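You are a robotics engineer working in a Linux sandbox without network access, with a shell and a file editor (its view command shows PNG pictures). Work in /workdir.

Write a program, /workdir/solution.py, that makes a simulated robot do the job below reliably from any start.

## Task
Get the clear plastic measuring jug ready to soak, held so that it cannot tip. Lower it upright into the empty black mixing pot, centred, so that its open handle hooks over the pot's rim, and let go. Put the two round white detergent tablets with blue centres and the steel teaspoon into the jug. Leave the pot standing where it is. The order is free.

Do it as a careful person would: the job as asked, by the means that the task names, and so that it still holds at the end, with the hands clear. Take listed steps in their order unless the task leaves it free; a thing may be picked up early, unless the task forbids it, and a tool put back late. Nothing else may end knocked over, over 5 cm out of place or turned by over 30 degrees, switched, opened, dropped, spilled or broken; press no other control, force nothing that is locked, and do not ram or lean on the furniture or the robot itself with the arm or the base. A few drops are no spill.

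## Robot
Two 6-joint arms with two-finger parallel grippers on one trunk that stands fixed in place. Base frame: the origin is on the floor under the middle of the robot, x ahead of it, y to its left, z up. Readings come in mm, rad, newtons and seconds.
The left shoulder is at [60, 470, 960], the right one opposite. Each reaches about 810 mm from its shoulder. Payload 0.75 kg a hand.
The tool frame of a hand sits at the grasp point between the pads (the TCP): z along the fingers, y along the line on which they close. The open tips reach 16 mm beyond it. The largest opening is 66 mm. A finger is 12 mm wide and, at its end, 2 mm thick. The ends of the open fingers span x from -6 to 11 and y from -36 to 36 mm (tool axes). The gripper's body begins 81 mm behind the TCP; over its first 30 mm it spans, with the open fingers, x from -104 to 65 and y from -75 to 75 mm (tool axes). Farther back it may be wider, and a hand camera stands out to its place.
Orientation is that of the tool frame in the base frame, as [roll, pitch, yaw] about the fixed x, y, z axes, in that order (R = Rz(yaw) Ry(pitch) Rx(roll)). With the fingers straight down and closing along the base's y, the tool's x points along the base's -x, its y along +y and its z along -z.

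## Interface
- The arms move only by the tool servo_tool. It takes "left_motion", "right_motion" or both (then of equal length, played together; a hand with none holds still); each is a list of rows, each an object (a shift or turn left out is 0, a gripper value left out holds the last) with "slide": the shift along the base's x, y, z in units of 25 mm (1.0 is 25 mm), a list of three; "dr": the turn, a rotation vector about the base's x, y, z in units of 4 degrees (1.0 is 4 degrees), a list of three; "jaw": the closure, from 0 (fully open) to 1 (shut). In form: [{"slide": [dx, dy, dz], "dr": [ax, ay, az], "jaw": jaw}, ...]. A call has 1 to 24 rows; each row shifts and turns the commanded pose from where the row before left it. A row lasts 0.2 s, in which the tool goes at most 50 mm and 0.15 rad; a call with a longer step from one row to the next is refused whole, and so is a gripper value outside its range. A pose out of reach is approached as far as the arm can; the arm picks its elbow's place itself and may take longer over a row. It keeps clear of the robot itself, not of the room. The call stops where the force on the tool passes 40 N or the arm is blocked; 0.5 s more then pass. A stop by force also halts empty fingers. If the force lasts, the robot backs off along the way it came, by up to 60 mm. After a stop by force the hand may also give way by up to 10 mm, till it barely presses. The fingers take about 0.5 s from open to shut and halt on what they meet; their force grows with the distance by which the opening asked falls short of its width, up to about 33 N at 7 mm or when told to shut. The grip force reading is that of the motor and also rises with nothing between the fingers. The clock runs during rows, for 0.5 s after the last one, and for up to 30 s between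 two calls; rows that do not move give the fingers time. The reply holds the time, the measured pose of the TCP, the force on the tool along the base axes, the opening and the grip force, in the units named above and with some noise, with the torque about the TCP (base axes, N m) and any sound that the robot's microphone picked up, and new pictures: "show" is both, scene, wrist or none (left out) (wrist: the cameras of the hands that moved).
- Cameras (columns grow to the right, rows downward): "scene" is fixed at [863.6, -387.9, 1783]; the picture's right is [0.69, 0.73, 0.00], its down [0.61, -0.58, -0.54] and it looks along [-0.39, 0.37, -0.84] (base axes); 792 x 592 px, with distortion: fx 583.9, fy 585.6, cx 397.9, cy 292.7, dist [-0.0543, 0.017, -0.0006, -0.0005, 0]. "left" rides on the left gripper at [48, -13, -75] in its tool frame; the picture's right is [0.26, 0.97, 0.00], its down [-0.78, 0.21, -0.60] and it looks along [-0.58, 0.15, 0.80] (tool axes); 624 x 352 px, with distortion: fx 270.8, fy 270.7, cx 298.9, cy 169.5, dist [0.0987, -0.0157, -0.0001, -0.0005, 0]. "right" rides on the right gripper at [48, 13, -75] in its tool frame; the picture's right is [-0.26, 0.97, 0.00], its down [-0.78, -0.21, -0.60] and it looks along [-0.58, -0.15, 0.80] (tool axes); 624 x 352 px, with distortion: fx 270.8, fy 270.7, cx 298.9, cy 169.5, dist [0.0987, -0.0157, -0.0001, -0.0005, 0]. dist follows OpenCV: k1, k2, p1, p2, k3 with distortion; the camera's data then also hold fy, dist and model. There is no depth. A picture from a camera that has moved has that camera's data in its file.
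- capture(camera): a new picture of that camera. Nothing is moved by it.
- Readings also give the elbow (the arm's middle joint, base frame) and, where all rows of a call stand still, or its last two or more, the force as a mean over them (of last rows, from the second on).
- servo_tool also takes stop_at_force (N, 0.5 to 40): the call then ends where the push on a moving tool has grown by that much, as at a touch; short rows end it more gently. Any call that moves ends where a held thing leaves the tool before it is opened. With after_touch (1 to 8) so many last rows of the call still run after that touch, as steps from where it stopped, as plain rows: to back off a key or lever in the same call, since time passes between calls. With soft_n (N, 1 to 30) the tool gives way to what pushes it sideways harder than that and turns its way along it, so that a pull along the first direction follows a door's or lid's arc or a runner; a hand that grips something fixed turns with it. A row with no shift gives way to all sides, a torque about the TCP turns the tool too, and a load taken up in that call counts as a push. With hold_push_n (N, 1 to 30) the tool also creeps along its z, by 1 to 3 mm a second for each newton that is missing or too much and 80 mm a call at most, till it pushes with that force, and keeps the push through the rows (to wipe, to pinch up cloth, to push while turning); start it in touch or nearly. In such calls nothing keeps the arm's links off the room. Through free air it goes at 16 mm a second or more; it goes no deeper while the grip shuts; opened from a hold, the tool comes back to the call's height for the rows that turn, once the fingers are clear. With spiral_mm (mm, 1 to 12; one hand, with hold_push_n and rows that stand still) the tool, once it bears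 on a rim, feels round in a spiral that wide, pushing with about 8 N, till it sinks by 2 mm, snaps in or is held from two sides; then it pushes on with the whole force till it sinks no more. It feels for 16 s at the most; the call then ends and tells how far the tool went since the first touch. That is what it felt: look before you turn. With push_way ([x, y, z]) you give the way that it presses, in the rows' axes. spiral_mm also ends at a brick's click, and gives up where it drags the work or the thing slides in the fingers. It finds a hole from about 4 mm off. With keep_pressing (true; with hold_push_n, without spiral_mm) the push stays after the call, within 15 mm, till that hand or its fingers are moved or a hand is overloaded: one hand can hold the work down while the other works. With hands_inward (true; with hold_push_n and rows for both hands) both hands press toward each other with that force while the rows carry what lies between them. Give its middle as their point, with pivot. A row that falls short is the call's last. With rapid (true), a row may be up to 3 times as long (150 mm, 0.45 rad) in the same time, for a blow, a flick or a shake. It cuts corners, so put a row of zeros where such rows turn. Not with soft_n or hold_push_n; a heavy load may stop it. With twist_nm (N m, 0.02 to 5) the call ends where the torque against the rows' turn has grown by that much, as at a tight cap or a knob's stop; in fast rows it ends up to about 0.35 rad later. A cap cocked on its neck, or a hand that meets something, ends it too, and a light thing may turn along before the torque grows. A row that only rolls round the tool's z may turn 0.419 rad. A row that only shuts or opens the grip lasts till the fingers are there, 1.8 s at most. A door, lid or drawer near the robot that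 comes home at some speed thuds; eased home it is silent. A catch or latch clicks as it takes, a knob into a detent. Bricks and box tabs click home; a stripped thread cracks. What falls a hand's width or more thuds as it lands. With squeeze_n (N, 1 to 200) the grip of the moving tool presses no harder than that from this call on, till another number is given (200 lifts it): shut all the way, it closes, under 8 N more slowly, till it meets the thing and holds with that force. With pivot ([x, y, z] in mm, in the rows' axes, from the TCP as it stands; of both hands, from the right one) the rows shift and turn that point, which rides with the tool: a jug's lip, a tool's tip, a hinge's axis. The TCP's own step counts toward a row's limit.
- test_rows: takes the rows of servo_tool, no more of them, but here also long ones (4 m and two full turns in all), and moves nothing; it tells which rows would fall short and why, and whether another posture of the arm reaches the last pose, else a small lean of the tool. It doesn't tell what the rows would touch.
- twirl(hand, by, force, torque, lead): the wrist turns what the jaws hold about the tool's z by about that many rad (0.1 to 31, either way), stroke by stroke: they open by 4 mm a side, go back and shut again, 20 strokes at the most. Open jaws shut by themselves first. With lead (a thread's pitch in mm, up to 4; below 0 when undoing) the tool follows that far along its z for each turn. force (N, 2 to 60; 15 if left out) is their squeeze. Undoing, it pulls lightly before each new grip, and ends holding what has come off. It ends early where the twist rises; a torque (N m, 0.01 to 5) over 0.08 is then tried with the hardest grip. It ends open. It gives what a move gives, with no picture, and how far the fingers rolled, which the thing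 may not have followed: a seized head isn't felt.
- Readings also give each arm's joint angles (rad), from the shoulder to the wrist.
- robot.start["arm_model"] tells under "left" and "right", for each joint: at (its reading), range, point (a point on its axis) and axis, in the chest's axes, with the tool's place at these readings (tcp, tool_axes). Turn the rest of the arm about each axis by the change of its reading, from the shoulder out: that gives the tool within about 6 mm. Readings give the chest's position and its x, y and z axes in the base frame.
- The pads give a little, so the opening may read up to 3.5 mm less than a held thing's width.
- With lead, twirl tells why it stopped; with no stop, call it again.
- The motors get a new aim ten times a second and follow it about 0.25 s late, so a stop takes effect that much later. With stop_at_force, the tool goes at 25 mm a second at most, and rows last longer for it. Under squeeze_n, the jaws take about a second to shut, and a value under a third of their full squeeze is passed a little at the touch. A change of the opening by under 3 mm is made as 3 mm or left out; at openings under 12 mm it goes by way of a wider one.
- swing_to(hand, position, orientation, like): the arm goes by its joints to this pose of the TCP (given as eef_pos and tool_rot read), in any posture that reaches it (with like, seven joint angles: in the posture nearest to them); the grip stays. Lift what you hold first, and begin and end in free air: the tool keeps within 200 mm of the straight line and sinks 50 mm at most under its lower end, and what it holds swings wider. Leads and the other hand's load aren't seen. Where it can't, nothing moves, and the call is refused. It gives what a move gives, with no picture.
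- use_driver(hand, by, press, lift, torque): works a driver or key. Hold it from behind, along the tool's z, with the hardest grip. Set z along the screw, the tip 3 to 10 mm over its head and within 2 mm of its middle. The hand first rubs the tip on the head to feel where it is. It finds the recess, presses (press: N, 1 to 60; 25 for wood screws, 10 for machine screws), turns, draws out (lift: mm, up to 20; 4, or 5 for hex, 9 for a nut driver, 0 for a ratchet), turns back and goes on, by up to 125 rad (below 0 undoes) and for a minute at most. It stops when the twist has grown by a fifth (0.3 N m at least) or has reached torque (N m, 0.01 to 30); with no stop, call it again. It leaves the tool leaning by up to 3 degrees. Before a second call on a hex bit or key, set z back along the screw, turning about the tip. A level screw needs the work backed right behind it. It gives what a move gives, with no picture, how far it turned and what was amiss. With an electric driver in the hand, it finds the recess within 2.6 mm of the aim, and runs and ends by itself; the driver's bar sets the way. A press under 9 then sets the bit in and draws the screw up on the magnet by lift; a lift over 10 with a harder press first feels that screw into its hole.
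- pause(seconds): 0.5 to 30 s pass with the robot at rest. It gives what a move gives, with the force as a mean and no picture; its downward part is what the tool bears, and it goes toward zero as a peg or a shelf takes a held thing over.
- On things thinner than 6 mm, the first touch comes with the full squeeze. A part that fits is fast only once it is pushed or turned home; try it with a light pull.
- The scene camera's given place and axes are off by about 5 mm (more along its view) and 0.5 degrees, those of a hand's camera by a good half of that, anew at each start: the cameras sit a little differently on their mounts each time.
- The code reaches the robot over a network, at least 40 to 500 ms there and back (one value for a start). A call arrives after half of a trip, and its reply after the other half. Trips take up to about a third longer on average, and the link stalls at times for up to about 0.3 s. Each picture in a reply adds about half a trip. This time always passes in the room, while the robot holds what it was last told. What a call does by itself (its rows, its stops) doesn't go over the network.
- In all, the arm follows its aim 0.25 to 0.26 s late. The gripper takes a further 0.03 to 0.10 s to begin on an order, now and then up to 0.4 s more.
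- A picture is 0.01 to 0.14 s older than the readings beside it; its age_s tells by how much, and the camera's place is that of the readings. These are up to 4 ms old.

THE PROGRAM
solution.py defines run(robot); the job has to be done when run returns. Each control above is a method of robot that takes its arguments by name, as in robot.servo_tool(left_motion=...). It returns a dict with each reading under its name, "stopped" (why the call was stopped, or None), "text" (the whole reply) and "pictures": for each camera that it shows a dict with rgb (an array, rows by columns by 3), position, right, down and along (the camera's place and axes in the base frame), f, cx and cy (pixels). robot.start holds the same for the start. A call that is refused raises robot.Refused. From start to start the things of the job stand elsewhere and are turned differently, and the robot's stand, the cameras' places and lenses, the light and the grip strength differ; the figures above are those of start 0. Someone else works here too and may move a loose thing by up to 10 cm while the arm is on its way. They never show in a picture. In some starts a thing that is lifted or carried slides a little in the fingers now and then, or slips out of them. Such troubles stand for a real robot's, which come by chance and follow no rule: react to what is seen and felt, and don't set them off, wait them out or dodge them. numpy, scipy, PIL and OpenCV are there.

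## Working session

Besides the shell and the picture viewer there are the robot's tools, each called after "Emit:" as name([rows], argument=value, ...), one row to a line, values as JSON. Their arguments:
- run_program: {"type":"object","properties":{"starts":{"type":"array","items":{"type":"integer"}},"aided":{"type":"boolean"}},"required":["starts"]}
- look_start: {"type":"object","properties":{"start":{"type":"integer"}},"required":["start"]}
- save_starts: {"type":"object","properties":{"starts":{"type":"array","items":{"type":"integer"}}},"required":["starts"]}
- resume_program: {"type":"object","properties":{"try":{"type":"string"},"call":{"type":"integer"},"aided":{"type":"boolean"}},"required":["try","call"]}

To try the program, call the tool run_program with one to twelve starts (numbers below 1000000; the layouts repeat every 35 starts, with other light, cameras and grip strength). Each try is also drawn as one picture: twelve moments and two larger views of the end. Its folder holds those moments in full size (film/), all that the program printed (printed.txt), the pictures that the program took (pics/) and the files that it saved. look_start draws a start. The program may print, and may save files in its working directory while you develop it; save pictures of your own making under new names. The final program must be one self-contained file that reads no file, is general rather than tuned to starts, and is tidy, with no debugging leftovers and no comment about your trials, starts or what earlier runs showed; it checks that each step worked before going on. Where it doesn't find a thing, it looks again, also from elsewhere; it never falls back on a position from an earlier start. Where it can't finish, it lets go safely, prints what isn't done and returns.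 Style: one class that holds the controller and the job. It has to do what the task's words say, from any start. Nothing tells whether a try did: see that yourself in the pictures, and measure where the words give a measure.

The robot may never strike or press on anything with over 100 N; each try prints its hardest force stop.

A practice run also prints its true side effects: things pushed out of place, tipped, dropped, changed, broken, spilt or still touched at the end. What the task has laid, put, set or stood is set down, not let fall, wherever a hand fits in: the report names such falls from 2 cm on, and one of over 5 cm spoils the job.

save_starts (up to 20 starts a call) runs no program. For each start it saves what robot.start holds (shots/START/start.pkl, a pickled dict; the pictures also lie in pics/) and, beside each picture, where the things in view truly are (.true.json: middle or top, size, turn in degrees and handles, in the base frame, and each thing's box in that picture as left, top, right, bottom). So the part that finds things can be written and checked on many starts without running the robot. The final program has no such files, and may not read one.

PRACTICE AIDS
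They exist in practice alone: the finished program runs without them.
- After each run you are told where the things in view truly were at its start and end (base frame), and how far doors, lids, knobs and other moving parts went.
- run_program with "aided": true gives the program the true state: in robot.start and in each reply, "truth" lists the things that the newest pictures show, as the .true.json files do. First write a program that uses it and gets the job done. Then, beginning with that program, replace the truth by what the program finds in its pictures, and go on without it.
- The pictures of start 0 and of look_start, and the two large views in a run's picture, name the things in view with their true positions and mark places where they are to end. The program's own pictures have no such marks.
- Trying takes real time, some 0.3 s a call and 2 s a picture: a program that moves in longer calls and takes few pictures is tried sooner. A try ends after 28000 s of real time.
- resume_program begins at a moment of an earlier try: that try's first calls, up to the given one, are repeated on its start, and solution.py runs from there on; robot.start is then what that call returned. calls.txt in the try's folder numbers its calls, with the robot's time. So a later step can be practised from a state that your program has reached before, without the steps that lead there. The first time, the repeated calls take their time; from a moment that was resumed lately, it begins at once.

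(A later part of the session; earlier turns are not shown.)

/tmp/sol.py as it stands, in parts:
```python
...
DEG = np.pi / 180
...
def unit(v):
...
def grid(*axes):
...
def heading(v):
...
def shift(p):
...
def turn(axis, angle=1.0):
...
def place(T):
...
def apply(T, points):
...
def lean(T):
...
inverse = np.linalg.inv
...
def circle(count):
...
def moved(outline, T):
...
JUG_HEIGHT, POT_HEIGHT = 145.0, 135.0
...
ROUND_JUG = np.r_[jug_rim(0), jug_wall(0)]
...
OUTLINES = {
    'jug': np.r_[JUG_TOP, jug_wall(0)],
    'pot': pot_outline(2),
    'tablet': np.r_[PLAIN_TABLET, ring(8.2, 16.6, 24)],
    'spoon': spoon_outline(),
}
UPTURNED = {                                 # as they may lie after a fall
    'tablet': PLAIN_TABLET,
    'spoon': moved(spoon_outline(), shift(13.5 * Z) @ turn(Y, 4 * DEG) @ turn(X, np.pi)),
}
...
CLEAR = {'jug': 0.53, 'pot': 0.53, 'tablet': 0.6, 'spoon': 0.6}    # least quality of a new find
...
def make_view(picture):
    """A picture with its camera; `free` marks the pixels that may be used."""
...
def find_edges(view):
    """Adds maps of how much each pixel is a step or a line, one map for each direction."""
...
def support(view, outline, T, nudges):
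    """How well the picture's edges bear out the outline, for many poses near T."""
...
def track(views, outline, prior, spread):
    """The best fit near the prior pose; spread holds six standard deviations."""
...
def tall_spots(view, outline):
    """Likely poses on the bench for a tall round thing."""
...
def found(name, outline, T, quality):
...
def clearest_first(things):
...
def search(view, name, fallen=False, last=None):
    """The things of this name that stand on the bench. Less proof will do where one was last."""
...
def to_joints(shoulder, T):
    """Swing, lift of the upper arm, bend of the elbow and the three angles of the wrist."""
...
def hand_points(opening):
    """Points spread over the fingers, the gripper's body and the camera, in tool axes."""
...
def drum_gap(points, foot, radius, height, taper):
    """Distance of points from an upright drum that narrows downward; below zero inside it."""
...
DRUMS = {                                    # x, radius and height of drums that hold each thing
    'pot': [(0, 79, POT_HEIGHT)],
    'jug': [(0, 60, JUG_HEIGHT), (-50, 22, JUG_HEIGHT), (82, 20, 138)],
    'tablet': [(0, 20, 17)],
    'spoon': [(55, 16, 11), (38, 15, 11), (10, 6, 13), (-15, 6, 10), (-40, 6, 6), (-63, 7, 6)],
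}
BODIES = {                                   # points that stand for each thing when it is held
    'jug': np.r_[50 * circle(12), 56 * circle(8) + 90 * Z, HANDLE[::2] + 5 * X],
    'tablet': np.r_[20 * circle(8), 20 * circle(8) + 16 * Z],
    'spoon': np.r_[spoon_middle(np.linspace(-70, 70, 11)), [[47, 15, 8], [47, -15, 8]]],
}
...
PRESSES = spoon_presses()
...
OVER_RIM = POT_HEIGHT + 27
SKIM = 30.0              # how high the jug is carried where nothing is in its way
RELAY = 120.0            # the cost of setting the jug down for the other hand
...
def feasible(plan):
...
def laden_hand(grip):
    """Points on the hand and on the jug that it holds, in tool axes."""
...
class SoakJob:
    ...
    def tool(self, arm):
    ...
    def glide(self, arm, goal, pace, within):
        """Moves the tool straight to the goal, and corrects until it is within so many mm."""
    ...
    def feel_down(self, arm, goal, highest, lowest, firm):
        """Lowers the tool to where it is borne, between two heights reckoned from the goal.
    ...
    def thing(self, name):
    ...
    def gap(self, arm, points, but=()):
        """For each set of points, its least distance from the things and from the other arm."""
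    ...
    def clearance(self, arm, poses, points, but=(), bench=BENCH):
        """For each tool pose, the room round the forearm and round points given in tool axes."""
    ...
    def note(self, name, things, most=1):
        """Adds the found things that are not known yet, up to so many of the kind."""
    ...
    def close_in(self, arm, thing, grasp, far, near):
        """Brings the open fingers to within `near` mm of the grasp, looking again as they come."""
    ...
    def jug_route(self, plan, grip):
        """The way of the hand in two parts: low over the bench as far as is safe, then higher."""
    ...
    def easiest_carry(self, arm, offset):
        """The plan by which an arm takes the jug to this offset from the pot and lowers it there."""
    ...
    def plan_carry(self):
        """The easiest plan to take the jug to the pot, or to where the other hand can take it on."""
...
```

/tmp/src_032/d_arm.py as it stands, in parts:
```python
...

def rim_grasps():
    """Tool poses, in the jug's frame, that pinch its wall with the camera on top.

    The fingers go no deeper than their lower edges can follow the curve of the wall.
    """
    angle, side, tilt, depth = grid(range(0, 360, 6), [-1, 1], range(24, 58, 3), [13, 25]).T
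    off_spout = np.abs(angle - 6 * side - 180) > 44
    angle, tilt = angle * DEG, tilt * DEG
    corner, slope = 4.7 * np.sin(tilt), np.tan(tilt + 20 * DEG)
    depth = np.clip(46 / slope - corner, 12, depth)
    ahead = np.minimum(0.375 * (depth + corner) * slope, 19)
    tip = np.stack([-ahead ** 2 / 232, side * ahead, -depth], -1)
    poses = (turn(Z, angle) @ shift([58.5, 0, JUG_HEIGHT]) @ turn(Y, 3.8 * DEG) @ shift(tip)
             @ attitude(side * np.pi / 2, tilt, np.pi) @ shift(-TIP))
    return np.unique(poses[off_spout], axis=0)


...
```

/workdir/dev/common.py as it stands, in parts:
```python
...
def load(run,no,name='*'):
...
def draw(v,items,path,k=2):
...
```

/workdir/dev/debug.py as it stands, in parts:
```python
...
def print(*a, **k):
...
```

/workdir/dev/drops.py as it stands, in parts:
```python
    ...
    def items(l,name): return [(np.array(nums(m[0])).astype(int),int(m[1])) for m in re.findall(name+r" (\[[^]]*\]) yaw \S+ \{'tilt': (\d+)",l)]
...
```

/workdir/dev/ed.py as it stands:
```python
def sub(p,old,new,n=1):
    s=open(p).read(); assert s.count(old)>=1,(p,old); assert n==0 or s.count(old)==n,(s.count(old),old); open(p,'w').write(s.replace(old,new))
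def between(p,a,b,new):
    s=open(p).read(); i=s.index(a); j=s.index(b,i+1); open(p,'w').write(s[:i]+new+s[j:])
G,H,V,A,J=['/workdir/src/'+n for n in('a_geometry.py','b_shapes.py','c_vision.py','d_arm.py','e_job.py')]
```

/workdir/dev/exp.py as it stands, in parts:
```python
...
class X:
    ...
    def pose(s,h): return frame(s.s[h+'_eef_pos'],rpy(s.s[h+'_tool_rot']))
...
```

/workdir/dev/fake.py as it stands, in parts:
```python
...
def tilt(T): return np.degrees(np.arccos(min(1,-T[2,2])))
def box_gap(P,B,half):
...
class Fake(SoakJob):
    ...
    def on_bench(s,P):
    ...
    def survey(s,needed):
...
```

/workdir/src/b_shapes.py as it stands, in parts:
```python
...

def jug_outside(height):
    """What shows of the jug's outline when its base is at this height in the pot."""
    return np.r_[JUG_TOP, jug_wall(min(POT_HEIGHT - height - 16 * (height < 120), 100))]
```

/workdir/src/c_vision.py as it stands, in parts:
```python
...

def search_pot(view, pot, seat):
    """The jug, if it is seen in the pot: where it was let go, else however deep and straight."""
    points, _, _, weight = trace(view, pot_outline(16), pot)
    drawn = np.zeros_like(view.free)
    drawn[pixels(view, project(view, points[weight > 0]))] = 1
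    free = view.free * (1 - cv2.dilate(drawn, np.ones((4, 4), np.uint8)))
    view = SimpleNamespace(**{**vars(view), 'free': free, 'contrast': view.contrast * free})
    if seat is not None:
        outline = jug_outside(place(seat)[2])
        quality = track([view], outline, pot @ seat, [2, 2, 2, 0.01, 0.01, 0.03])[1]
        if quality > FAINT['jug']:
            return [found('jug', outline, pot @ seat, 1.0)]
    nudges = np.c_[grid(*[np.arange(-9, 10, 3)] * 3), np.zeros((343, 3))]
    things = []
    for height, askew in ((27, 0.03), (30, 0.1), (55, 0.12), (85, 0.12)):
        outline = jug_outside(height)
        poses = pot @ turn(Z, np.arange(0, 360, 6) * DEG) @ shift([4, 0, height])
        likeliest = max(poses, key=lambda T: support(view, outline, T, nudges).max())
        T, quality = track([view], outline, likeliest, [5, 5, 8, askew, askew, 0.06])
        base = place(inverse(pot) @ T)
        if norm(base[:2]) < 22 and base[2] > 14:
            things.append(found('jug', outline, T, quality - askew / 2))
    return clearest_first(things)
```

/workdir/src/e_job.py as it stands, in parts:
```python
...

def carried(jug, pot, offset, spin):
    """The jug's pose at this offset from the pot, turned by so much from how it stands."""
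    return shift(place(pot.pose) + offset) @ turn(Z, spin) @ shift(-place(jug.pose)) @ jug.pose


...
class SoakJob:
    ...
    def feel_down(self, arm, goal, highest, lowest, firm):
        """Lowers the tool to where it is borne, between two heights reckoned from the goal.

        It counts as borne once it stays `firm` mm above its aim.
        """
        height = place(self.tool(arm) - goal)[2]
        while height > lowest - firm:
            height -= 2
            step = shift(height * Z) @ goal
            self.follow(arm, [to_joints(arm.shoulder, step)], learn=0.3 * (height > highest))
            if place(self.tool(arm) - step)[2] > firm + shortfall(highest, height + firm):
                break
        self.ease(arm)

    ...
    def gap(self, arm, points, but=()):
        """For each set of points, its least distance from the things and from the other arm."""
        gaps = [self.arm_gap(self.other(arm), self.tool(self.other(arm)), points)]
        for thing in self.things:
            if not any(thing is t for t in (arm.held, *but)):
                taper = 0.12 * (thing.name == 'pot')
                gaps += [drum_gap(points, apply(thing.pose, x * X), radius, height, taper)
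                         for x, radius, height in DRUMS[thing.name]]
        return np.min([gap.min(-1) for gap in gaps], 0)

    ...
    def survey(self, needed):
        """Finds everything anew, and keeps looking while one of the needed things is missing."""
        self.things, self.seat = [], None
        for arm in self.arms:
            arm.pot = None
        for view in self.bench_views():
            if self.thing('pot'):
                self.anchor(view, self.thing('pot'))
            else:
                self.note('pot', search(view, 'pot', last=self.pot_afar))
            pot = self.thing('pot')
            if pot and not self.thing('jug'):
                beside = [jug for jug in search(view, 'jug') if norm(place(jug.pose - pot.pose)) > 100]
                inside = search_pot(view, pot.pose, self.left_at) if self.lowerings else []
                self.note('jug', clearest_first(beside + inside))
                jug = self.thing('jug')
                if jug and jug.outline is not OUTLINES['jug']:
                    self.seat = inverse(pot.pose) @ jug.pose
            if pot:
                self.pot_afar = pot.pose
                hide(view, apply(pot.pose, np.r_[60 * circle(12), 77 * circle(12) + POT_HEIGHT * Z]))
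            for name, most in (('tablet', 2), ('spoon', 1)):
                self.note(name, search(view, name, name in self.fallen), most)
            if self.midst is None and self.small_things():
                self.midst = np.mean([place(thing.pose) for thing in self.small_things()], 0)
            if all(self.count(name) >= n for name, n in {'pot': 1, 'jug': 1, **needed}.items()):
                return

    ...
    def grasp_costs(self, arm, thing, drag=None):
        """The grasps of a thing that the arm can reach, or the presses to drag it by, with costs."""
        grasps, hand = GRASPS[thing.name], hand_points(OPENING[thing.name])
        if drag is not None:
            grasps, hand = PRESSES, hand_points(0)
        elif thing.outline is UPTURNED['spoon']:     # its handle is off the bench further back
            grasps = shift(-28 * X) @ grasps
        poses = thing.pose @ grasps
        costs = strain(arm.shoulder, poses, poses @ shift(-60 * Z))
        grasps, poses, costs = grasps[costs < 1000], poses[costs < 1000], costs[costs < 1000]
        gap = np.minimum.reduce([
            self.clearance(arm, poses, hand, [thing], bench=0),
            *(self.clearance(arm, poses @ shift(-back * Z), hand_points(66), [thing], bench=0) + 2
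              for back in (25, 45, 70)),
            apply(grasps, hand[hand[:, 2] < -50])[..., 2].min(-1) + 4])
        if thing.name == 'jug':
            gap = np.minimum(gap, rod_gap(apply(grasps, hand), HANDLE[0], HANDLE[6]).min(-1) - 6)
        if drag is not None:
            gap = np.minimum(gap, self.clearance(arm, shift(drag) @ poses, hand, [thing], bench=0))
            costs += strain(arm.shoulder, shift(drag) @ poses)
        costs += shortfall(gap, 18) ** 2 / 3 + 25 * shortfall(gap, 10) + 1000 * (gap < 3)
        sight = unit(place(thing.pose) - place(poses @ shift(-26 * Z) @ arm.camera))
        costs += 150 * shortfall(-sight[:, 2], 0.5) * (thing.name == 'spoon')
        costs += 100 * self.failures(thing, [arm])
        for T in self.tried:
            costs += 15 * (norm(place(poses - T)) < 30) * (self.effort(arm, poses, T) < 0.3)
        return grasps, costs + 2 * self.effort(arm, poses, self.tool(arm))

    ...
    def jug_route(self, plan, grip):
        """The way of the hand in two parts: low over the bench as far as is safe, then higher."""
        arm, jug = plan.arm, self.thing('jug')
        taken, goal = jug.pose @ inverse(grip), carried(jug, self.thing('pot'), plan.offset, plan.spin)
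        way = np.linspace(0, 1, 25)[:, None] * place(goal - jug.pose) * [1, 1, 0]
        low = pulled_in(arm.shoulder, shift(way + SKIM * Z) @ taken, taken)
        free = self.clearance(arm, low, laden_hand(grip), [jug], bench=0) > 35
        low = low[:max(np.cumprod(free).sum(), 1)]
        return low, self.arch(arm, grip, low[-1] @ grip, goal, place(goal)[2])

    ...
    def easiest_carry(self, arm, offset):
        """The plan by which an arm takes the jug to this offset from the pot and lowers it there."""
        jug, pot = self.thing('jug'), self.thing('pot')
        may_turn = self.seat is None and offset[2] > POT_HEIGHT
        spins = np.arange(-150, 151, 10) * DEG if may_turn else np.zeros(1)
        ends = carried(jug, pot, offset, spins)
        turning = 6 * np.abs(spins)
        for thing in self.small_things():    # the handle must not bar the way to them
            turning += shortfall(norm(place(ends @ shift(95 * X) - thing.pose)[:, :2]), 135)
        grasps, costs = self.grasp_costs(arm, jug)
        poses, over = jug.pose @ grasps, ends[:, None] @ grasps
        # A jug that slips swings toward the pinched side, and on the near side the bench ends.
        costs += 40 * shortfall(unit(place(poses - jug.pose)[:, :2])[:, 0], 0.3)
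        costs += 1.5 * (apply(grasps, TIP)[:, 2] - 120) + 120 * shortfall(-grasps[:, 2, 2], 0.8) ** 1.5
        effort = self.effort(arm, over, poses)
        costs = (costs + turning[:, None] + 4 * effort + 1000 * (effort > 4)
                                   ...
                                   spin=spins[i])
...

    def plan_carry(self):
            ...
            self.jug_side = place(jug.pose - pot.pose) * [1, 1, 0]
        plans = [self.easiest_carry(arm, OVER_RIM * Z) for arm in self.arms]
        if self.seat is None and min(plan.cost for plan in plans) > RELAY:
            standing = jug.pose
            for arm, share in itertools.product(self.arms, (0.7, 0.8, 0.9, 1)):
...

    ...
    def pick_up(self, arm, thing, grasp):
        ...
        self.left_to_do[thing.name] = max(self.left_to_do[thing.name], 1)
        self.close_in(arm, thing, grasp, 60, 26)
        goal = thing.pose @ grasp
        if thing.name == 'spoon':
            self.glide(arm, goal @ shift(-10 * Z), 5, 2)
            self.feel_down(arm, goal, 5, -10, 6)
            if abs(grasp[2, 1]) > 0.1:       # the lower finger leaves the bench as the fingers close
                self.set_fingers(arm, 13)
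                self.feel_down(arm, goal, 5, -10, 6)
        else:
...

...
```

```bash
cd /workdir; python3 - <<'E'
import sys; sys.path.insert(0,'dev')
from ed import *
sub(J,'''        It counts as borne once it stays `firm` mm above its aim.
        """
        height = place(self.tool(arm) - goal)[2]
        while height > lowest - firm:
            height -= 2
            step = shift(height * Z) @ goal
''','''        It goes along the faces of the fingers, so that what lies between them stays there, and
        counts as borne once it stays `firm` mm above its aim.
        """
        height, up = place(self.tool(arm) - goal)[2], Z - goal[2, 1] * goal[:3, 1]
        while height > lowest - firm:
            height -= 2
            step = shift(height * up / up[2]) @ goal
''')
sub(J,'''        self.close_in(arm, thing, grasp, 60, 26)
        goal = thing.pose @ grasp
        if thing.name == 'spoon':
            self.glide(arm, goal @ shift(-10 * Z), 5, 2)
            self.feel_down(arm, goal, 5, -10, 6)
            if abs(grasp[2, 1]) > 0.1:       # the lower finger leaves the bench as the fingers close
''','''        cant = abs(grasp[2, 1])
        self.close_in(arm, thing, grasp, 60, 26 + 32 * cant ** 2)
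        goal = thing.pose @ grasp
        if thing.name == 'spoon':
            self.glide(arm, goal @ shift(-(10 + 20 * cant ** 2) * Z), 5, 2)
            self.feel_down(arm, goal, 5 + 8 * cant, -10, 6)
            if cant > 0.1:                   # the lower finger leaves the bench as the fingers close
''')
sub(J,'''        if drag is not None:
            grasps, hand = PRESSES, hand_points(0)
        elif thing.outline is UPTURNED['spoon']:     # its handle is off the bench further back
            grasps = shift(-28 * X) @ grasps
''','''        if drag is not None:
            grasps, hand = PRESSES, hand_points(0)
        if thing.outline is UPTURNED['spoon']:       # its neck lies on the bench, its bowl is a dome
            grasps = shift(-28 * X) @ grasps if drag is None else grasps[grasps[:, 0, 3] < 0]
''')
E
cat dev/dropjug.py; for r in 032_start143 028_start145; do grep -E "STOPPED|Trouble|thud" runs/$r/log.txt | head -4 | cut -c1-130; done; cat dev/jugslips.py | head -30
```

```text
# ======== DEV ONLY: lets the jug fall on purpose, to practise the recovery
_rng = np.random.default_rng()
_STOP_AFTER = True
_send0 = SoakJob.send
_S.jugdrops = 1
def _send(self, arm, rows, **k):
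    if arm.held and arm.held.name == 'jug' and len(rows) > 12 and _S.jugdrops:
        _S.jugdrops -= 1
        n = int(_rng.integers(10, len(rows) - 3))
        rows = [dict(r) for r in rows[:n + 1]]; rows[n]['jaw'] = 1 - (self.opening(arm) + 14) / 66
        _send0(self, arm, rows + [{}, {}], **k)
        _log('DROPPED', arm.held.name, _p(self.tool(arm)), 'jug at', _p(self.tool(arm) @ arm.grip))
        arm.drag = np.zeros(6); arm.aim = self.aim_for(arm, self.joints(arm))
        if _STOP_AFTER:
            self.make_safe(); self.look(); raise SystemExit
        return 'dropped on purpose'
    return _send0(self, arm, rows, **k)
SoakJob.send = _send
_run0 = run
def run(robot):
    try: _run0(robot)
    except SystemExit: pass
  14.3 c7   PRINT Trouble: the jug is not where it was
  46.4 c23    STOPPED stopped in row 12 (left hand): the held thing left the tool; the commanded pose is now the measured one
  49.8 c23  PRINT Trouble: stopped in row 12 (left hand): the held thing left the tool; the commanded pose is now the measured one
  24.1 c15    STOPPED stopped in row 8 (right hand): the held thing left the tool; the commanded pose is now the measured one
  26.7 c15  PRINT Trouble: stopped in row 8 (right hand): the held thing left the tool; the commanded pose is now the measured one
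"""landing of the jug after real slips, relative to the pinch (radial, tangential along the fingers)"""
exec(open('/workdir/dev/common.py').read())
for f in sorted(glob.glob('/workdir/runs/0*_start*/log.txt')):
    if f.split('/')[-2][:3]<sys.argv[1]: continue
    L=open(f).read().split('\n')
    for i,l in enumerate(L):
        if 'STOPPED' in l and 'left the tool' in l:
            k=next(k for k in range(i,0,-1) if '> grip' in L[k])
            if ' jug ' not in L[k]: continue
            g=nums(L[k].split('jug')[1]); pat=r' *\S+ c\d+ +jug \['
            a=nums(next(x for x in L[i::-1] if re.match(pat,x)).split('jug')[1]); b=next((nums(x.split('jug')[1]) for x in L[i:] if re.match(pat,x)),None)
            w=nums(next(x for x in L[k:] if 'width' in x).split('width')[1])[0]
            out=f"{f.split('/')[-2]} row {l.split('row ')[1][:2]} w{w} tilt {-g[4]:.0f} pinch {np.degrees(np.arctan2(g[1],g[0])):.0f}"
            if b:
                az=np.arctan2(g[1],g[0])+a[5]*DEG; d=np.array(b[:2])-a[:2]; r=np.array([np.cos(az),np.sin(az)]); fa=(g[5]+a[5])*DEG
                out+=f" radial {d@r:.0f} along {d@[np.cos(fa),np.sin(fa)]:.0f} yaw {b[5]-a[5]:.0f}"
            print(out, 'thud' if any('thud' in x for x in L[i:i+3]) else '')
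```

```bash
cd /workdir; python3 - <<'E'
import cv2,glob,numpy as np
ims=[]
for r in ('032_start143','028_start145'):
    f=sorted(glob.glob(f'/workdir/runs/{r}/pics/*scene.png'))
    print(r,[x.split('/')[-1] for x in f][:5])
    ims.append(cv2.imread(f[-1]))
cv2.imwrite('/tmp/m.jpg',np.hstack(ims))
E
```

```text
032_start143 ['000_scene.png', '001_scene.png', '014_scene.png', '036_scene.png', '078_scene.png']
028_start145 ['000_scene.png', '002_scene.png', '025_scene.png', '067_scene.png']
```

View /tmp/m.jpg

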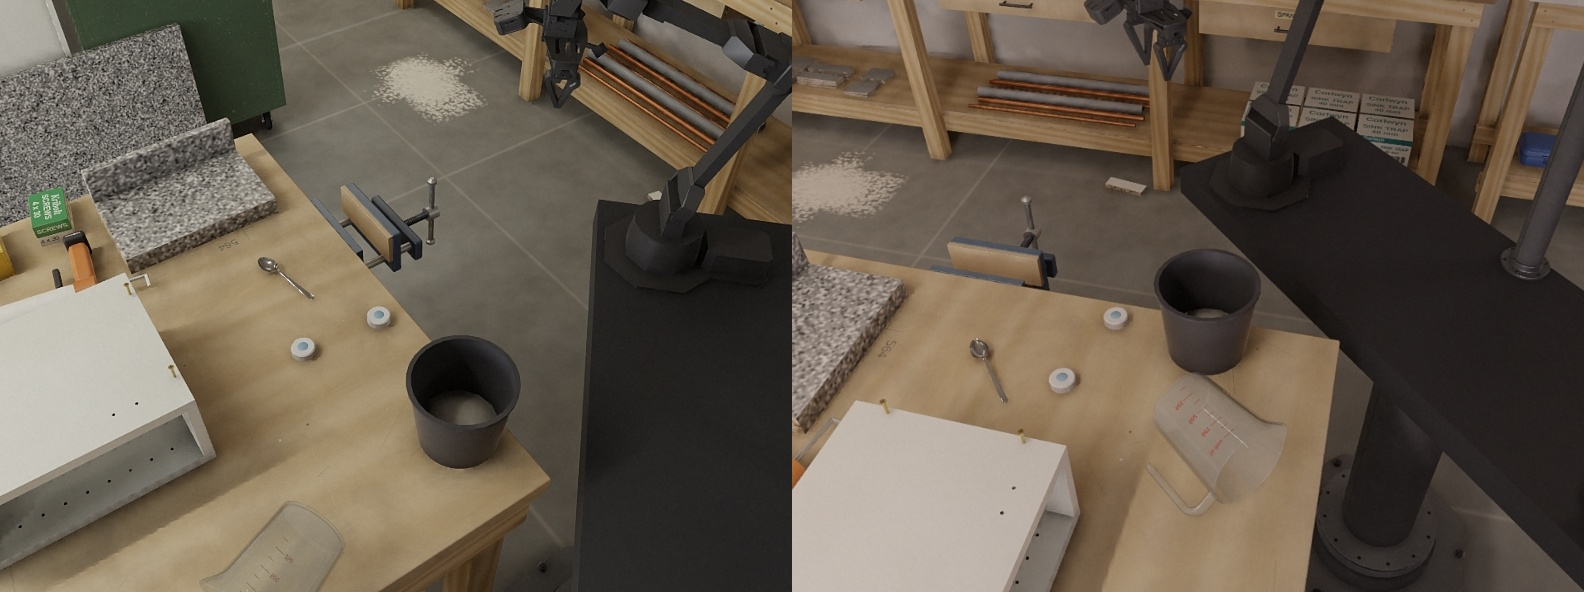

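```bash
cd /workdir; cat dev/jugmc.py; cat dev/common.py; cat dev/build.sh
```

```text
"""jug carry planning with the jug (or pot) moved at random. usage: a b n"""
import sys
exec(open('/workdir/dev/fake.py').read().split("if __name__")[0])
from collections import Counter
C=Counter()
for i in range(int(sys.argv[1]),int(sys.argv[2])):
    j=Fake(i); j.survey({}); jug,pot=j.thing('jug'),j.thing('pot'); J0,P0=jug.pose,pot.pose; r=np.random.default_rng(i); out=[]
    for k in range(int(sys.argv[3])):
        jug.pose,pot.pose=J0,P0; th=jug
        while True:
            a=r.uniform(0,6.28); d=(k>0)*r.uniform(50,100)*np.array([np.cos(a),np.sin(a),0]); T=shift(d)@th.pose
            P=np.concatenate([apply(T,circle(8)*rad+x*X+5*Z) for x,rad,h in DRUMS[th.name]])
            if k==0 or j.gap(j.arms[0],P,[th])>12 and box_gap(P,*j.box)>15 and j.on_bench(P): break
        th.pose=T; s=''; j.visits=[]
        for step in range(3):
            j.jug_side=place(J0-P0)*[1,1,0]
            try: p=j.plan_carry()
            except RuntimeError: s+='FAIL'; C['fail']+=1; break
            a,g=p.arm,p.grasp; low,high=j.jug_route(p,inverse(g)); bend=to_joints(a.shoulder,np.r_[low,high[-1:]])[:,2].min()
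            s+=f"{a.side[0]}{tilt(g):.0f}b{bend:.2f}c{p.cost:.0f} "
            if bend<0.5: C['marginal']+=1; s+='! '
            if p.offset[2]>100: C[f'n{step+1}']+=1; C[f't{round(tilt(g))//6*6}']+=1; break
            jug.pose=shift(-SKIM*Z)@high[-1]@inverse(g); s+='> '
        if 'FAIL' in s or '!' in s or '>' in s: out.append(f'{th.name}{d[:2].round().astype(int).tolist()} {s}')
    if out: print(i,'; '.join(out),flush=True)
print(sorted(C.items()))
import sys,re,glob,pickle,time,json
exec(''.join(open(f).read() for f in sorted(glob.glob('/workdir/src/[a-e]_*.py'))))
np.set_printoptions(precision=1,suppress=True,linewidth=200)
def nums(s): return [float(x) for x in re.findall(r'-?\d+\.?\d*',s)]
def P(s):
    v=nums(s); T=shift(v[:3]); T[:3,:3]=Rotation.from_euler('xyz',v[3:6],degrees=True).as_matrix(); return T
def S(T):
    r = Rotation.from_matrix(T[:3, :3]).as_euler('xyz', degrees=True)
    return f'[{T[0,3]:.1f} {T[1,3]:.1f} {T[2,3]:.1f} | {r[0]:.1f} {r[1]:.1f} {r[2]:.1f}]'
def revive(d):
    v=make_view(dict(rgb=d['rgb'],right=d['axes'][:,0],down=d['axes'][:,1],along=d['axes'][:,2],position=d['eye'],f=d['focal'][0],fy=d['focal'][1],cx=d['centre'][0],cy=d['centre'][1]))
    v.radial=d['radial']; v.free=d['free'].copy(); v.rgb=d['rgb']; return find_edges(v)
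def load(run,no,name='*'):
    f=sorted(glob.glob(f'/workdir/runs/{run}/t{int(no):03d}_*_{name}.pkl'))[0]
    views,name,outline,prior,spread,T,q=pickle.load(open(f,'rb')); return revive(views[0]),outline,prior,spread,T,q
def draw(v,items,path,k=2):
    im = (255 * (v.rgb[..., ::-1] / 255.) ** 0.7).astype(np.uint8); im[v.free == 0] //= 2
    im = cv2.resize(im, None, fx=k, fy=k, interpolation=cv2.INTER_CUBIC)
    for outline,T,col in items:
        p, _, _, w = trace(v, outline, T)
        for a, b in project(v, p[w > 0]):
            if abs(a) < 4000 and abs(b) < 4000: cv2.circle(im, (int((a + .5) * k * 16 - 8), int((b + .5) * k * 16 - 8)), 22, col, -1, cv2.LINE_AA, 4)
    cv2.imwrite(path,im)
#!/bin/sh
cd /workdir; cat src/[a-e]_*.py > solution.py; [ "$1" = final ] || cat dev/debug.py >> solution.py; python3 -c "import ast;ast.parse(open('solution.py').read())"
```

```bash
cd /workdir; sed -n '1,/if __name__/p' dev/fake.py | cut -c1-220
```

```text
"""kinematic fake robot with truth vision: checks planners + true clearances. usage: fake.py a b [seed]"""
import sys,time,pickle,json,glob
exec(''.join(open(f).read() for f in sorted(glob.glob('/workdir/src/[a-e]_*.py'))))
np.set_printoptions(precision=1,suppress=True,linewidth=200)
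SAG=np.zeros(6); FRICTION=np.zeros(6)
def truth(t):
    a=t['yaw']*DEG; c=np.array(t['centre'][:2]+[860.])
    if 'jug' in t['name']: c-=14*np.array([np.cos(a),np.sin(a),0])
    return shift(c)@turn(Z,a*('jug' in t['name'] or 'spoon' in t['name']))
def tilt(T): return np.degrees(np.arccos(min(1,-T[2,2])))
def box_gap(P,B,half):
    d=np.abs(apply(inverse(B),P))-half; return (norm(np.maximum(d,0))+np.minimum(d.max(-1),0)).min()
class Fake(SoakJob):
    def __init__(s,i,seed=None):
        st=pickle.load(open(f'/workdir/shots/{i}/start.pkl','rb')); tt=json.load(open(f'/workdir/shots/{i}/pics/000_scene.true.json'))['things']
        super().__init__(SimpleNamespace(start=st,Refused=KeyError)); s.reading=dict(st,text=''); s.out=''; s.worst={}; s.phase=''
        s.world=[found(n,OUTLINES[n],truth(t),1) for n in('pot','jug','tablet','spoon') for t in tt if n in t['name'] and 'size' in t]
        c=next(t for t in tt if 'tablet' in t['name'] and t.get('yaw')==45); s.box=(shift([c['centre'][0]+297,c['centre'][1]+240,935.])@turn(Z,45*DEG),np.array([182,138,75]))
        if seed is not None:
            r=np.random.default_rng(seed*100+i)
            for _ in range(200):
                th=s.world[r.integers(len(s.world))]; a=r.uniform(0,6.28); T=shift(r.uniform(40,100)*np.array([np.cos(a),np.sin(a),0]))@th.pose
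                P=np.concatenate([apply(T,circle(8)*rad+x*X+5*Z) for x,rad,h in DRUMS[th.name]]); s.things=s.world
                q=apply(inverse(s.box[0]),P) if s.box else None
                if s.gap(s.arms[0],P,[th])>12 and (not s.box or (box_gap(P,*s.box)>15 and s.on_bench(P))): th.pose=T; s.out+=f'[{th.name}>{place(T)[:2].round()}] '; break
    def on_bench(s,P):
        q=apply(inverse(s.box[0]),P); return (q[:,0]>-568).all() and (q[:,1]<435).all()
    def send(s,arm,rows,**o):
        T=s.tool(arm)
        for r in rows:
            if 'jaw' in r:
                w=66*(1-r['jaw']); s.reading[arm.side+'_width']=w if w>0 else {'jug':3.8,'tablet':38.,'spoon':5.}[s.target.name]
            if 'slide' in r:
                T=nudged(T,np.r_[np.array(r['slide'])*25,np.array(r['dr'])*4*DEG])
                hp=hand_points(s.opening(arm)); skip=[t for t in s.things if t is getattr(s,'target',None) or (s.phase=='in' and t.name in('jug','pot'))]
                g={'things':s.clearance(arm,T,hp,skip,bench=0),'slack':100*slack(arm.shoulder,T),'bend':100*to_joints(arm.shoulder,T)[2],'body-bench':apply(T,hp[hp[:,2]<-50])[:,2].min()-860}
                if s.box: g['carcass']=box_gap(apply(T,s.body(arm)),*s.box)
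                for k,v in g.items():
                    if sys._getframe(3).f_code.co_name!='park' and v<s.worst.get(k,(1e9,))[0]: s.worst[k]=(v,sys._getframe(2).f_code.co_name+'/'+sys._getframe(3).f_code.co_name+'/'+getattr(getattr(s,'target',None),'name'
        s.reading[arm.side+'_eef_pos']=place(T); s.reading[arm.side+'_tool_rot']=Rotation.from_matrix(T[:3,:3]).as_euler('xyz')
    def look(s,v=None): return None
    def survey(s,needed):
        for a in s.arms: s.park(a); a.pot=None
        s.things=[t for t in s.world if not getattr(t,'gone',0)]; jug,pot=s.thing('jug'),s.thing('pot'); s.target=None; s.pot_afar=pot.pose
        if s.midst is None: s.midst=np.mean([place(t.pose) for t in s.small_things()],0)
        if norm(place(jug.pose-pot.pose))<50: s.seat=inverse(pot.pose)@jug.pose
    def refind(s,view,thing,prior,off,askew): return thing.pose
    def refind_stack(s,view,off,askew): return s.thing('pot').pose,1
    def look_at_load(s,arm): return None
    def jug_from_pot(s,c,e,off): return e
    def feel_down(s,arm,goal,h,l,f): s.glide(arm,shift((-10 if h<0 else 0)*Z)@goal,5,2)
    def size_up(s,arm,thing,g): s.target=thing; super().size_up(arm,thing,g)
    def grip(s,arm,thing,g):
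        super().grip(arm,thing,g); s.out+=f"| {thing.name[:3]} {arm.side[0]} t{tilt(g):.0f}"+(f" c{np.degrees(np.arcsin(abs(g[2,1]))):.0f}" if thing.name=='spoon' else '')+' '
    def draw_in(s,th):
        s.press=None; r=super().draw_in(th)
        if r: th.pose=shift(s.dragged)@th.pose; s.out+=f'| drag {th.name[:3]} {s.press} '
        return r
    def plan_drag(s,arms,th,drag):
        r=super().plan_drag(arms,th,drag); s.dragged=drag
        if r[1]: s.press=f'{r[1].side[0]} t{tilt(r[2]):.0f} c{r[0]:.0f}'
        return r
    def put_in_jug(s,arm): s.phase='in'; super().put_in_jug(arm); s.phase=''
    def let_go(s,arm):
        if arm.held and arm.held.name!='jug' and s.phase: arm.held.gone=1; s.out+=f"low{apply(s.tool(arm)@arm.grip,BODIES[arm.held.name])[:,2].min()-place(s.thing('jug').pose)[2]:.0f} "
        super().let_go(arm)
if __name__=='__main__':
```

```bash
cd /workdir; python3 - <<'E'
import sys; sys.path.insert(0,'dev')
from ed import *
sub(H,'''

def jug_outside(height):''','''LYING = [shift([-72, 0, 50]) @ turn(Y, 86 * DEG) @ turn(Z, side * 63 * DEG)
         for side in (-1, 1)]                # poses of the jug on its side, resting on its handle


def jug_outside(height):''')
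sub(V,'''def search_pot(view, pot, seat):''','''def search_lying(view):
    """The jug, if it is seen lying on its side."""
    poses = [spot @ R @ side for R in turn(Z, np.arange(0, 360, 9) * DEG)
             for spot in tall_spots(view, moved(ROUND_JUG, R @ LYING[0]))[:2] for side in LYING]
    nudges = grid(*[np.arange(-6, 7, 2)] * 2, *[[0]] * 4)
    poses.sort(key=lambda T: -support(view, OUTLINES['jug'], T, nudges).max())
    return clearest_first(found('jug', OUTLINES['jug'], *track(
        [view], OUTLINES['jug'], T, [7, 7, 3, 0.02, 0.02, 0.07])) for T in poses[:6])


def search_pot(view, pot, seat):''')
sub(A,'''def rim_grasps():''','''def lies(thing):
    return lean(thing.pose) > 1


def drums(thing):
    """Foot, radius and height of upright drums that hold a thing."""
    if lies(thing):
        return zip(apply(thing.pose, [[0, 0, 40], [0, 0, 105], [85, 0, 85]]), (66, 72, 55), (58, 62, 25))
    return [(apply(thing.pose, x * X), radius, height) for x, radius, height in DRUMS[thing.name]]


def rim_grasps():''')
sub(J,'''                gaps += [drum_gap(points, apply(thing.pose, x * X), radius, height, taper)
                         for x, radius, height in DRUMS[thing.name]]
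''','''                gaps += [drum_gap(points, *drum, taper) for drum in drums(thing)]
''')
sub(J,'''def carried(jug, pot, offset, spin):
    """The jug's pose at this offset from the pot, turned by so much from how it stands."""
    return shift(place(pot.pose) + offset) @ turn(Z, spin) @ shift(-place(jug.pose)) @ jug.pose
''','''def raised(jug, share):
    """The jug's attitude when it has been raised from its side by this share of the way."""
    angle = share * lean(jug.pose) * lies(jug)
    return turn(unit(np.cross(jug.pose[:3, 2], Z)), angle) @ shift(-place(jug.pose)) @ jug.pose


def carried(jug, pot, offset, spin):
    """The jug's pose, upright at this offset from the pot and turned by so much."""
    return shift(place(pot.pose) + offset) @ turn(Z, spin) @ raised(jug, 1)
''')
sub(J,'''        way = np.linspace(0, 1, 25)[:, None] * place(goal - jug.pose) * [1, 1, 0]
''','''        share = np.linspace(0, 1, 25)
        if lies(jug):
            poses = turn(Z, share * plan.spin) @ raised(jug, share)
            way = np.linspace(*apply(np.array([jug.pose, goal]), 70 * Z), 25) - apply(poses, 70 * Z)
            way[:, 2] = place(goal)[2] + 50 * np.sin(lean(poses))
            return (shift(SKIM * Z) @ taken)[None], shift(way) @ poses @ inverse(grip)
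        way = share[:, None] * place(goal - jug.pose) * [1, 1, 0]
''')
sub(J,'''        may_turn = self.seat is None and offset[2] > POT_HEIGHT
''','''        may_turn = lies(jug) or self.seat is None and offset[2] > POT_HEIGHT
''')
sub(J,'''        plans = [self.easiest_carry(arm, OVER_RIM * Z) for arm in self.arms]
        if self.seat is None and min(plan.cost for plan in plans) > RELAY:
''','''        if lies(jug):
            here = (apply(jug.pose, 70 * Z) - place(pot.pose)) * [1, 1, 0]
            plans = [self.easiest_carry(arm, offset + SKIM * Z)
                     for arm in self.arms for offset in np.linspace(here, self.jug_side, 4)[1:]]
            return feasible(min(plans, key=lambda plan: plan.cost))
        plans = [self.easiest_carry(arm, OVER_RIM * Z) for arm in self.arms]
        if self.seat is None and min(plan.cost for plan in plans) > RELAY:
''')
sub(J,'''                self.note('jug', clearest_first(beside + inside))
''','''                self.note('jug', clearest_first(beside + inside))
                if self.visits and not self.thing('jug'):
                    self.note('jug', search_lying(view))
''')
E
cat > dev/lymc.py <<'E'
"""planning with the jug lying at random. usage: a b n"""
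import sys
exec(open('/workdir/dev/fake.py').read().split("if __name__")[0])
from collections import Counter
C=Counter(); t0=time.time()
for i in range(int(sys.argv[1]),int(sys.argv[2])):
    j=Fake(i); j.survey({}); jug,pot=j.thing('jug'),j.thing('pot'); J0,P0=jug.pose,pot.pose; r=np.random.default_rng(i); out=[]
    j.jug_side=place(J0-P0)*[1,1,0]
    for k in range(int(sys.argv[3])):
        while True:
            a=r.uniform(0,6.28); d=r.uniform(0,180)*np.array([np.cos(a),np.sin(a),0]); h=r.uniform(0,360)
            T=shift(place(J0)+d)@turn(Z,h*DEG)@LYING[r.integers(2)]
            P=apply(T,np.r_[BODIES['jug'],59*circle(12)+145*Z])
            if j.gap(j.arms[0],P,[jug])>3 and box_gap(P,*j.box)>3 and j.on_bench(apply(T,[[0,0,10],[0,0,130],[60,0,70]])): break
        jug.pose=T; s=f'{(place(J0)+d)[:2].round().astype(int).tolist()}h{h:.0f} '
        try: p=j.plan_carry()
        except RuntimeError: C['fail']+=1; out.append(s+'FAIL'); continue
        a,g=p.arm,p.grasp; low,high=j.jug_route(p,inverse(g)); path=np.r_[[T@g],low,high]; bend=to_joints(a.shoulder,path)[:,2].min()
        hp=hand_points(66); cg=min(box_gap(apply(q,laden_hand(inverse(g))),*j.box) for q in path); fg=apply(T@g,hp)[:,2].min()-860
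        C['ok']+=1; C['carcass']+=cg<5; C['marginal']+=bend<0.5
        if len(sys.argv)>4 or cg<5: out.append(s+f"{a.side[0]} t{tilt(T@g):.0f}>{tilt(high[-1]):.0f} sp{p.spin/DEG:.0f} b{bend:.2f} c{p.cost:.0f} cg{cg:.0f} fg{fg:.0f}")
    if out: print(i,'; '.join(out),flush=True)
print(sorted(C.items()),time.time()-t0)
E
python3 dev/lymc.py 0 4 5 v & python3 dev/lymc.py 4 8 5 v; wait
```

```text
0 [526, 116]h15 FAIL; [621, 1]h218 FAIL; [545, 56]h337 FAIL; [554, 122]h311 FAIL; [534, 225]h10 FAIL
4 [665, 265]h196 l t119>33 sp-10 b0.79 c101 cg40 fg-92; [516, 136]h284 FAIL; [641, 224]h254 l t58>57 sp0 b0.41 c208 cg14 fg65; [569, 158]h188 l t62>57 sp10 b0.86 c141 cg59 fg-30; [619, 247]h277 FAIL
1 [477, 65]h284 FAIL; [508, 156]h48 l t61>30 sp0 b0.93 c14 cg137 fg0; [549, 124]h270 FAIL; [519, -17]h100 FAIL; [628, 227]h186 l t56>36 sp-130 b0.73 c79 cg145 fg-0
5 [564, -63]h186 FAIL; [580, 97]h147 l t71>36 sp50 b0.89 c66 cg65 fg-43; [524, 77]h360 FAIL; [523, 152]h351 FAIL; [637, -17]h141 l t59>36 sp80 b0.60 c59 cg31 fg-8
2 [479, 238]h293 FAIL; [529, 201]h237 FAIL; [529, 247]h241 l t39>54 sp10 b0.70 c63 cg88 fg50; [457, 205]h125 l t110>24 sp-10 b1.17 c44 cg142 fg-98; [558, 145]h250 FAIL
6 [638, 173]h243 FAIL; [526, 181]h352 FAIL; [590, 57]h17 FAIL; [570, 119]h226 FAIL; [549, 205]h179 l t108>24 sp0 b1.12 c68 cg101 fg-105
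3 [652, 209]h41 FAIL; [504, 90]h211 FAIL; [564, 48]h1 FAIL; [508, 55]h278 FAIL; [492, -44]h75 FAIL
[('carcass', np.int64(0)), ('fail', 16), ('marginal', np.int64(0)), ('ok', 4)] 21.861798524856567
7 [558, 53]h168 l t109>24 sp0 b1.07 c71 cg80 fg-104; [488, 228]h160 l t102>36 sp0 b1.29 c65 cg161 fg-95; [555, 276]h16 FAIL; [433, 116]h179 l t110>24 sp0 b1.32 c68 cg186 fg-77; [531, 185]h249 l t72>57 sp30 b1.24 c113 cg141 fg-47
[('carcass', np.int64(0)), ('fail', 10), ('marginal', np.int64(1)), ('ok', 10)] 23.810266733169556
```

```bash
cd /workdir; python3 - <<'E'
import sys; sys.path.insert(0,'dev')
from ed import *
sub(J,'''        if drag is not None:
            gap = np.minimum(gap, self.clearance(arm, shift(drag)''','''        if lies(thing):
            gap = np.minimum(gap, apply(poses, hand)[..., 2].min(-1) - place(thing.pose)[2] + 40)
        if drag is not None:
            gap = np.minimum(gap, self.clearance(arm, shift(drag)''')
E
python3 dev/lymc.py 0 4 5 v & python3 dev/lymc.py 4 8 5 v; wait
```

```text
0 [526, 116]h15 FAIL; [621, 1]h218 FAIL; [545, 56]h337 FAIL; [554, 122]h311 FAIL; [534, 225]h10 FAIL
4 [665, 265]h196 FAIL; [516, 136]h284 FAIL; [641, 224]h254 l t58>57 sp0 b0.41 c208 cg14 fg65; [569, 158]h188 l t78>57 sp20 b0.65 c181 cg60 fg57; [619, 247]h277 FAIL
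1 [477, 65]h284 FAIL; [508, 156]h48 l t89>36 sp-10 b1.06 c14 cg154 fg36; [549, 124]h270 FAIL; [519, -17]h100 FAIL; [628, 227]h186 FAIL
5 [564, -63]h186 FAIL; [580, 97]h147 l t90>39 sp60 b0.83 c74 cg65 fg35; [524, 77]h360 FAIL; [523, 152]h351 FAIL; [637, -17]h141 l t82>39 sp80 b0.49 c76 cg31 fg50
2 [479, 238]h293 FAIL; [529, 201]h237 FAIL; [529, 247]h241 l t39>54 sp10 b0.70 c63 cg88 fg50; [457, 205]h125 l t90>39 sp40 b0.82 c57 cg126 fg35; [558, 145]h250 FAIL
6 [638, 173]h243 FAIL; [526, 181]h352 FAIL; [590, 57]h17 FAIL; [570, 119]h226 FAIL; [549, 205]h179 l t73>51 sp30 b0.92 c103 cg101 fg63
3 [652, 209]h41 FAIL; [504, 90]h211 FAIL; [564, 48]h1 FAIL; [508, 55]h278 FAIL; [492, -44]h75 FAIL
[('carcass', np.int64(0)), ('fail', 17), ('marginal', np.int64(0)), ('ok', 3)] 23.77365803718567
7 [558, 53]h168 FAIL; [488, 228]h160 l t57>36 sp110 b0.49 c71 cg162 fg56; [555, 276]h16 FAIL; [433, 116]h179 l t50>36 sp50 b0.89 c69 cg187 fg43; [531, 185]h249 l t98>57 sp10 b1.42 c177 cg141 fg19
[('carcass', np.int64(0)), ('fail', 12), ('marginal', np.int64(3)), ('ok', 8)] 29.84550642967224
```

```bash
cd /workdir; ls runs/032_start143/pics | head -30 | tr '\n' ' '; cat > dev/lydet.py <<'E'
exec(open('/workdir/dev/common.py').read())
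def pic(f):
    d=json.load(open(f[:-4]+'.json')); d['rgb']=cv2.imread(f)[...,::-1]; v=make_view(d); v.rgb=d['rgb']; return find_edges(v)
if __name__=='__main__':
    CLEAR['jug']=0.3
    for n,f in enumerate(sys.argv[1:]):
        v=pic(f); t=time.time(); r=search_lying(v); u=search(v,'jug')
        print(f[-32:],f'{time.time()-t:.0f}s',[(apply(x.pose,72*Z)[:2].round().tolist(),round(heading(x.pose[:3,2])/DEG),round(x.quality,2)) for x in r[:3]],'upright',[round(x.quality,2) for x in u[:1]],flush=True)
        if r: draw(v,[(r[0].outline,r[0].pose,(0,255,0))],f'/tmp/ly{n}.jpg')
E
python3 dev/lydet.py runs/032_start143/pics/036_scene.png runs/028_start145/pics/025_scene.png; python3 dev/crop.py /tmp/m.jpg 2 700 /tmp/ly0.jpg /tmp/ly1.jpg
```

```text
000_left.json 000_left.png 000_right.json 000_right.png 000_scene.json 000_scene.png 001_scene.json 001_scene.png 006_left.json 006_left.png 008_left.json 008_left.png 014_scene.json 014_scene.png 019_left.json 019_left.png 021_left.json 021_left.png 024_left.json 024_left.png 036_scene.json 036_scene.png 040_left.json 040_left.png 045_right.json 045_right.png 050_left.json 050_left.png 055_right.json 055_right.png /032_start143/pics/036_scene.png 10s [([877.0, 40.0], -135, np.float64(0.45)), ([838.0, 80.0], -135, np.float64(0.44)), ([261.0, 44.0], 180, np.float64(0.42))] upright [np.float64(0.46)]
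/028_start145/pics/025_scene.png 10s [([520.0, 67.0], 97, np.float64(0.73)), ([520.0, 67.0], 98, np.float64(0.53)), ([393.0, 45.0], 135, np.float64(0.44))] upright [np.float64(0.47)]
```

View /tmp/m.jpg

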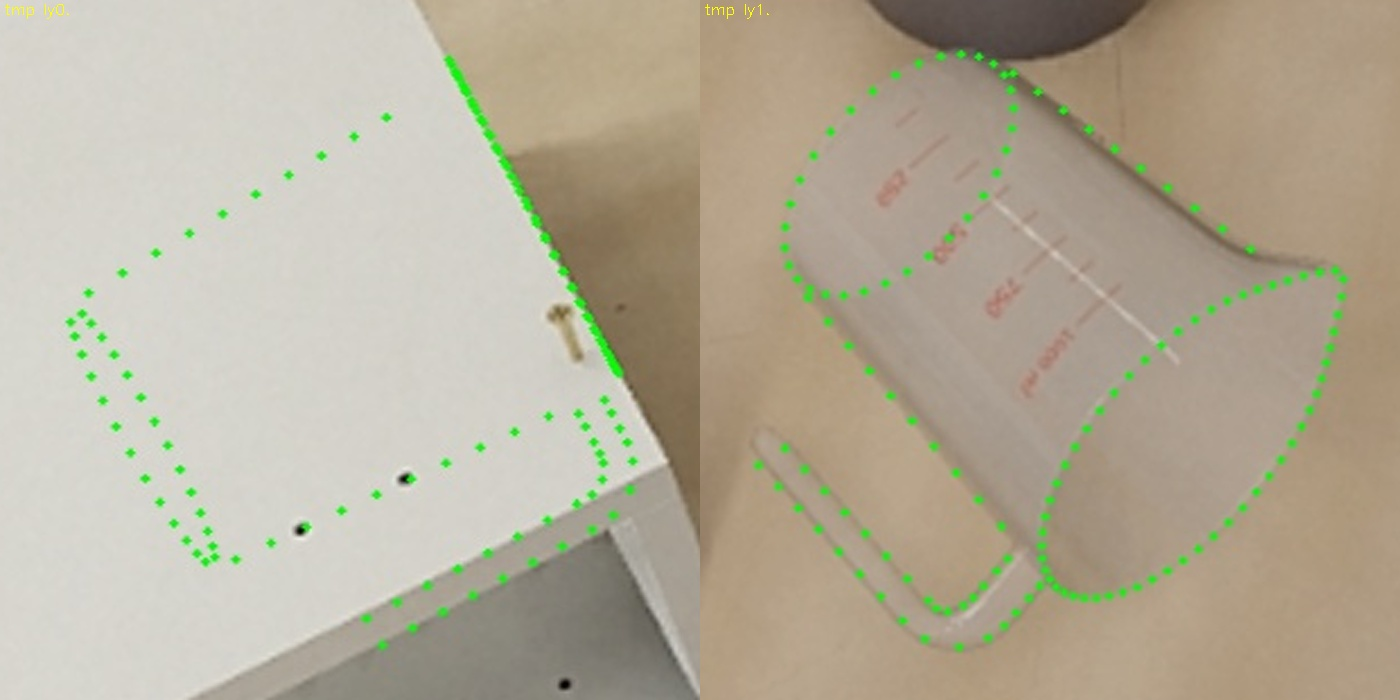

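```bash
cd /workdir; (python3 dev/lydet.py runs/032_start143/pics/0[4-7]*_{left,right}.png | sed 's/np.float64//g' | cut -c18-150) & (python3 dev/lydet.py shots/{1,4,7,10,13,16,19,22,25,28}/pics/000_scene.png | sed 's/np.float64//g' | cut -c1-150 > /tmp/o2.txt); wait; cat /tmp/o2.txt
```

```text
cs/040_left.png 10s [([550.0, 279.0], 74, (0.54)), ([883.0, -126.0], 55, (0.51)), ([786.0, 169.0], -116, (0.46))] upright [(0.37)]
cs/050_left.png 10s [([467.0, -318.0], -170, (0.46)), ([474.0, -353.0], -169, (0.46)), ([475.0, -354.0], -170, (0.44))] upright [(0.3
cs/060_left.png 10s [([811.0, 15.0], -134, (0.52)), ([869.0, -43.0], -135, (0.5)), ([847.0, -53.0], 55, (0.47))] upright [(0.37)]
cs/070_left.png 11s [([594.0, -113.0], 35, (0.57)), ([830.0, 55.0], -127, (0.46)), ([774.0, 96.0], -127, (0.45))] upright [(0.34)]
s/045_right.png 10s [([518.0, 268.0], -18, (0.47)), ([545.0, 351.0], -18, (0.44)), ([519.0, 270.0], -18, (0.42))] upright [(0.36)]
s/055_right.png 11s [([776.0, 51.0], 126, (0.58)), ([805.0, 74.0], 126, (0.53)), ([776.0, 51.0], 127, (0.48))] upright [(0.41)]
s/065_right.png 11s [([874.0, 20.0], 132, (0.49)), ([882.0, 65.0], 135, (0.49)), ([825.0, 8.0], 135, (0.47))] upright [(0.37)]
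s/075_right.png 11s [([833.0, -79.0], 124, (0.58)), ([829.0, -82.0], 125, (0.57)), ([896.0, -37.0], 125, (0.57))] upright [(0.41)]
shots/1/pics/000_scene.png 10s [([352.0, -328.0], 45, (0.59)), ([511.0, -488.0], 45, (0.58)), ([370.0, 509.0], 17, (0.52))] upright [(0.63)]
shots/4/pics/000_scene.png 10s [([272.0, -507.0], -42, (0.63)), ([462.0, -502.0], 149, (0.56)), ([461.0, -503.0], 148, (0.55))] upright [(0.76)]
shots/7/pics/000_scene.png 11s [([255.0, -502.0], -41, (0.53)), ([259.0, -482.0], 150, (0.51)), ([266.0, -480.0], -27, (0.51))] upright [(0.69)]
shots/10/pics/000_scene.png 11s [([504.0, 4.0], 118, (0.43)), ([565.0, -127.0], 124, (0.39)), ([402.0, -30.0], 27, (0.39))] upright [(0.71)]
shots/13/pics/000_scene.png 10s [([348.0, -58.0], 33, (0.43)), ([347.0, -59.0], 38, (0.43)), ([290.0, 142.0], 42, (0.41))] upright [(0.68)]
shots/16/pics/000_scene.png 10s [([474.0, 412.0], -137, (0.42)), ([376.0, 196.0], -118, (0.42)), ([373.0, 198.0], -118, (0.42))] upright [(0.73)]
shots/19/pics/000_scene.png 11s [([366.0, 124.0], -37, (0.44)), ([562.0, -90.0], 171, (0.42)), ([563.0, -84.0], 170, (0.42))] upright [(0.69)]
shots/22/pics/000_scene.png 11s [([397.0, -492.0], 154, (0.51)), ([534.0, 176.0], 135, (0.5)), ([397.0, -492.0], 153, (0.49))] upright [(0.73)]
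shots/25/pics/000_scene.png 11s [([635.0, 225.0], -44, (0.51)), ([354.0, 16.0], -36, (0.42)), ([636.0, 226.0], -44, (0.41))] upright [(0.74)]
shots/28/pics/000_scene.png 11s [([512.0, -120.0], 134, (0.4)), ([294.0, -474.0], -38, (0.38)), ([318.0, -499.0], -34, (0.35))] upright [(0.72)]
```

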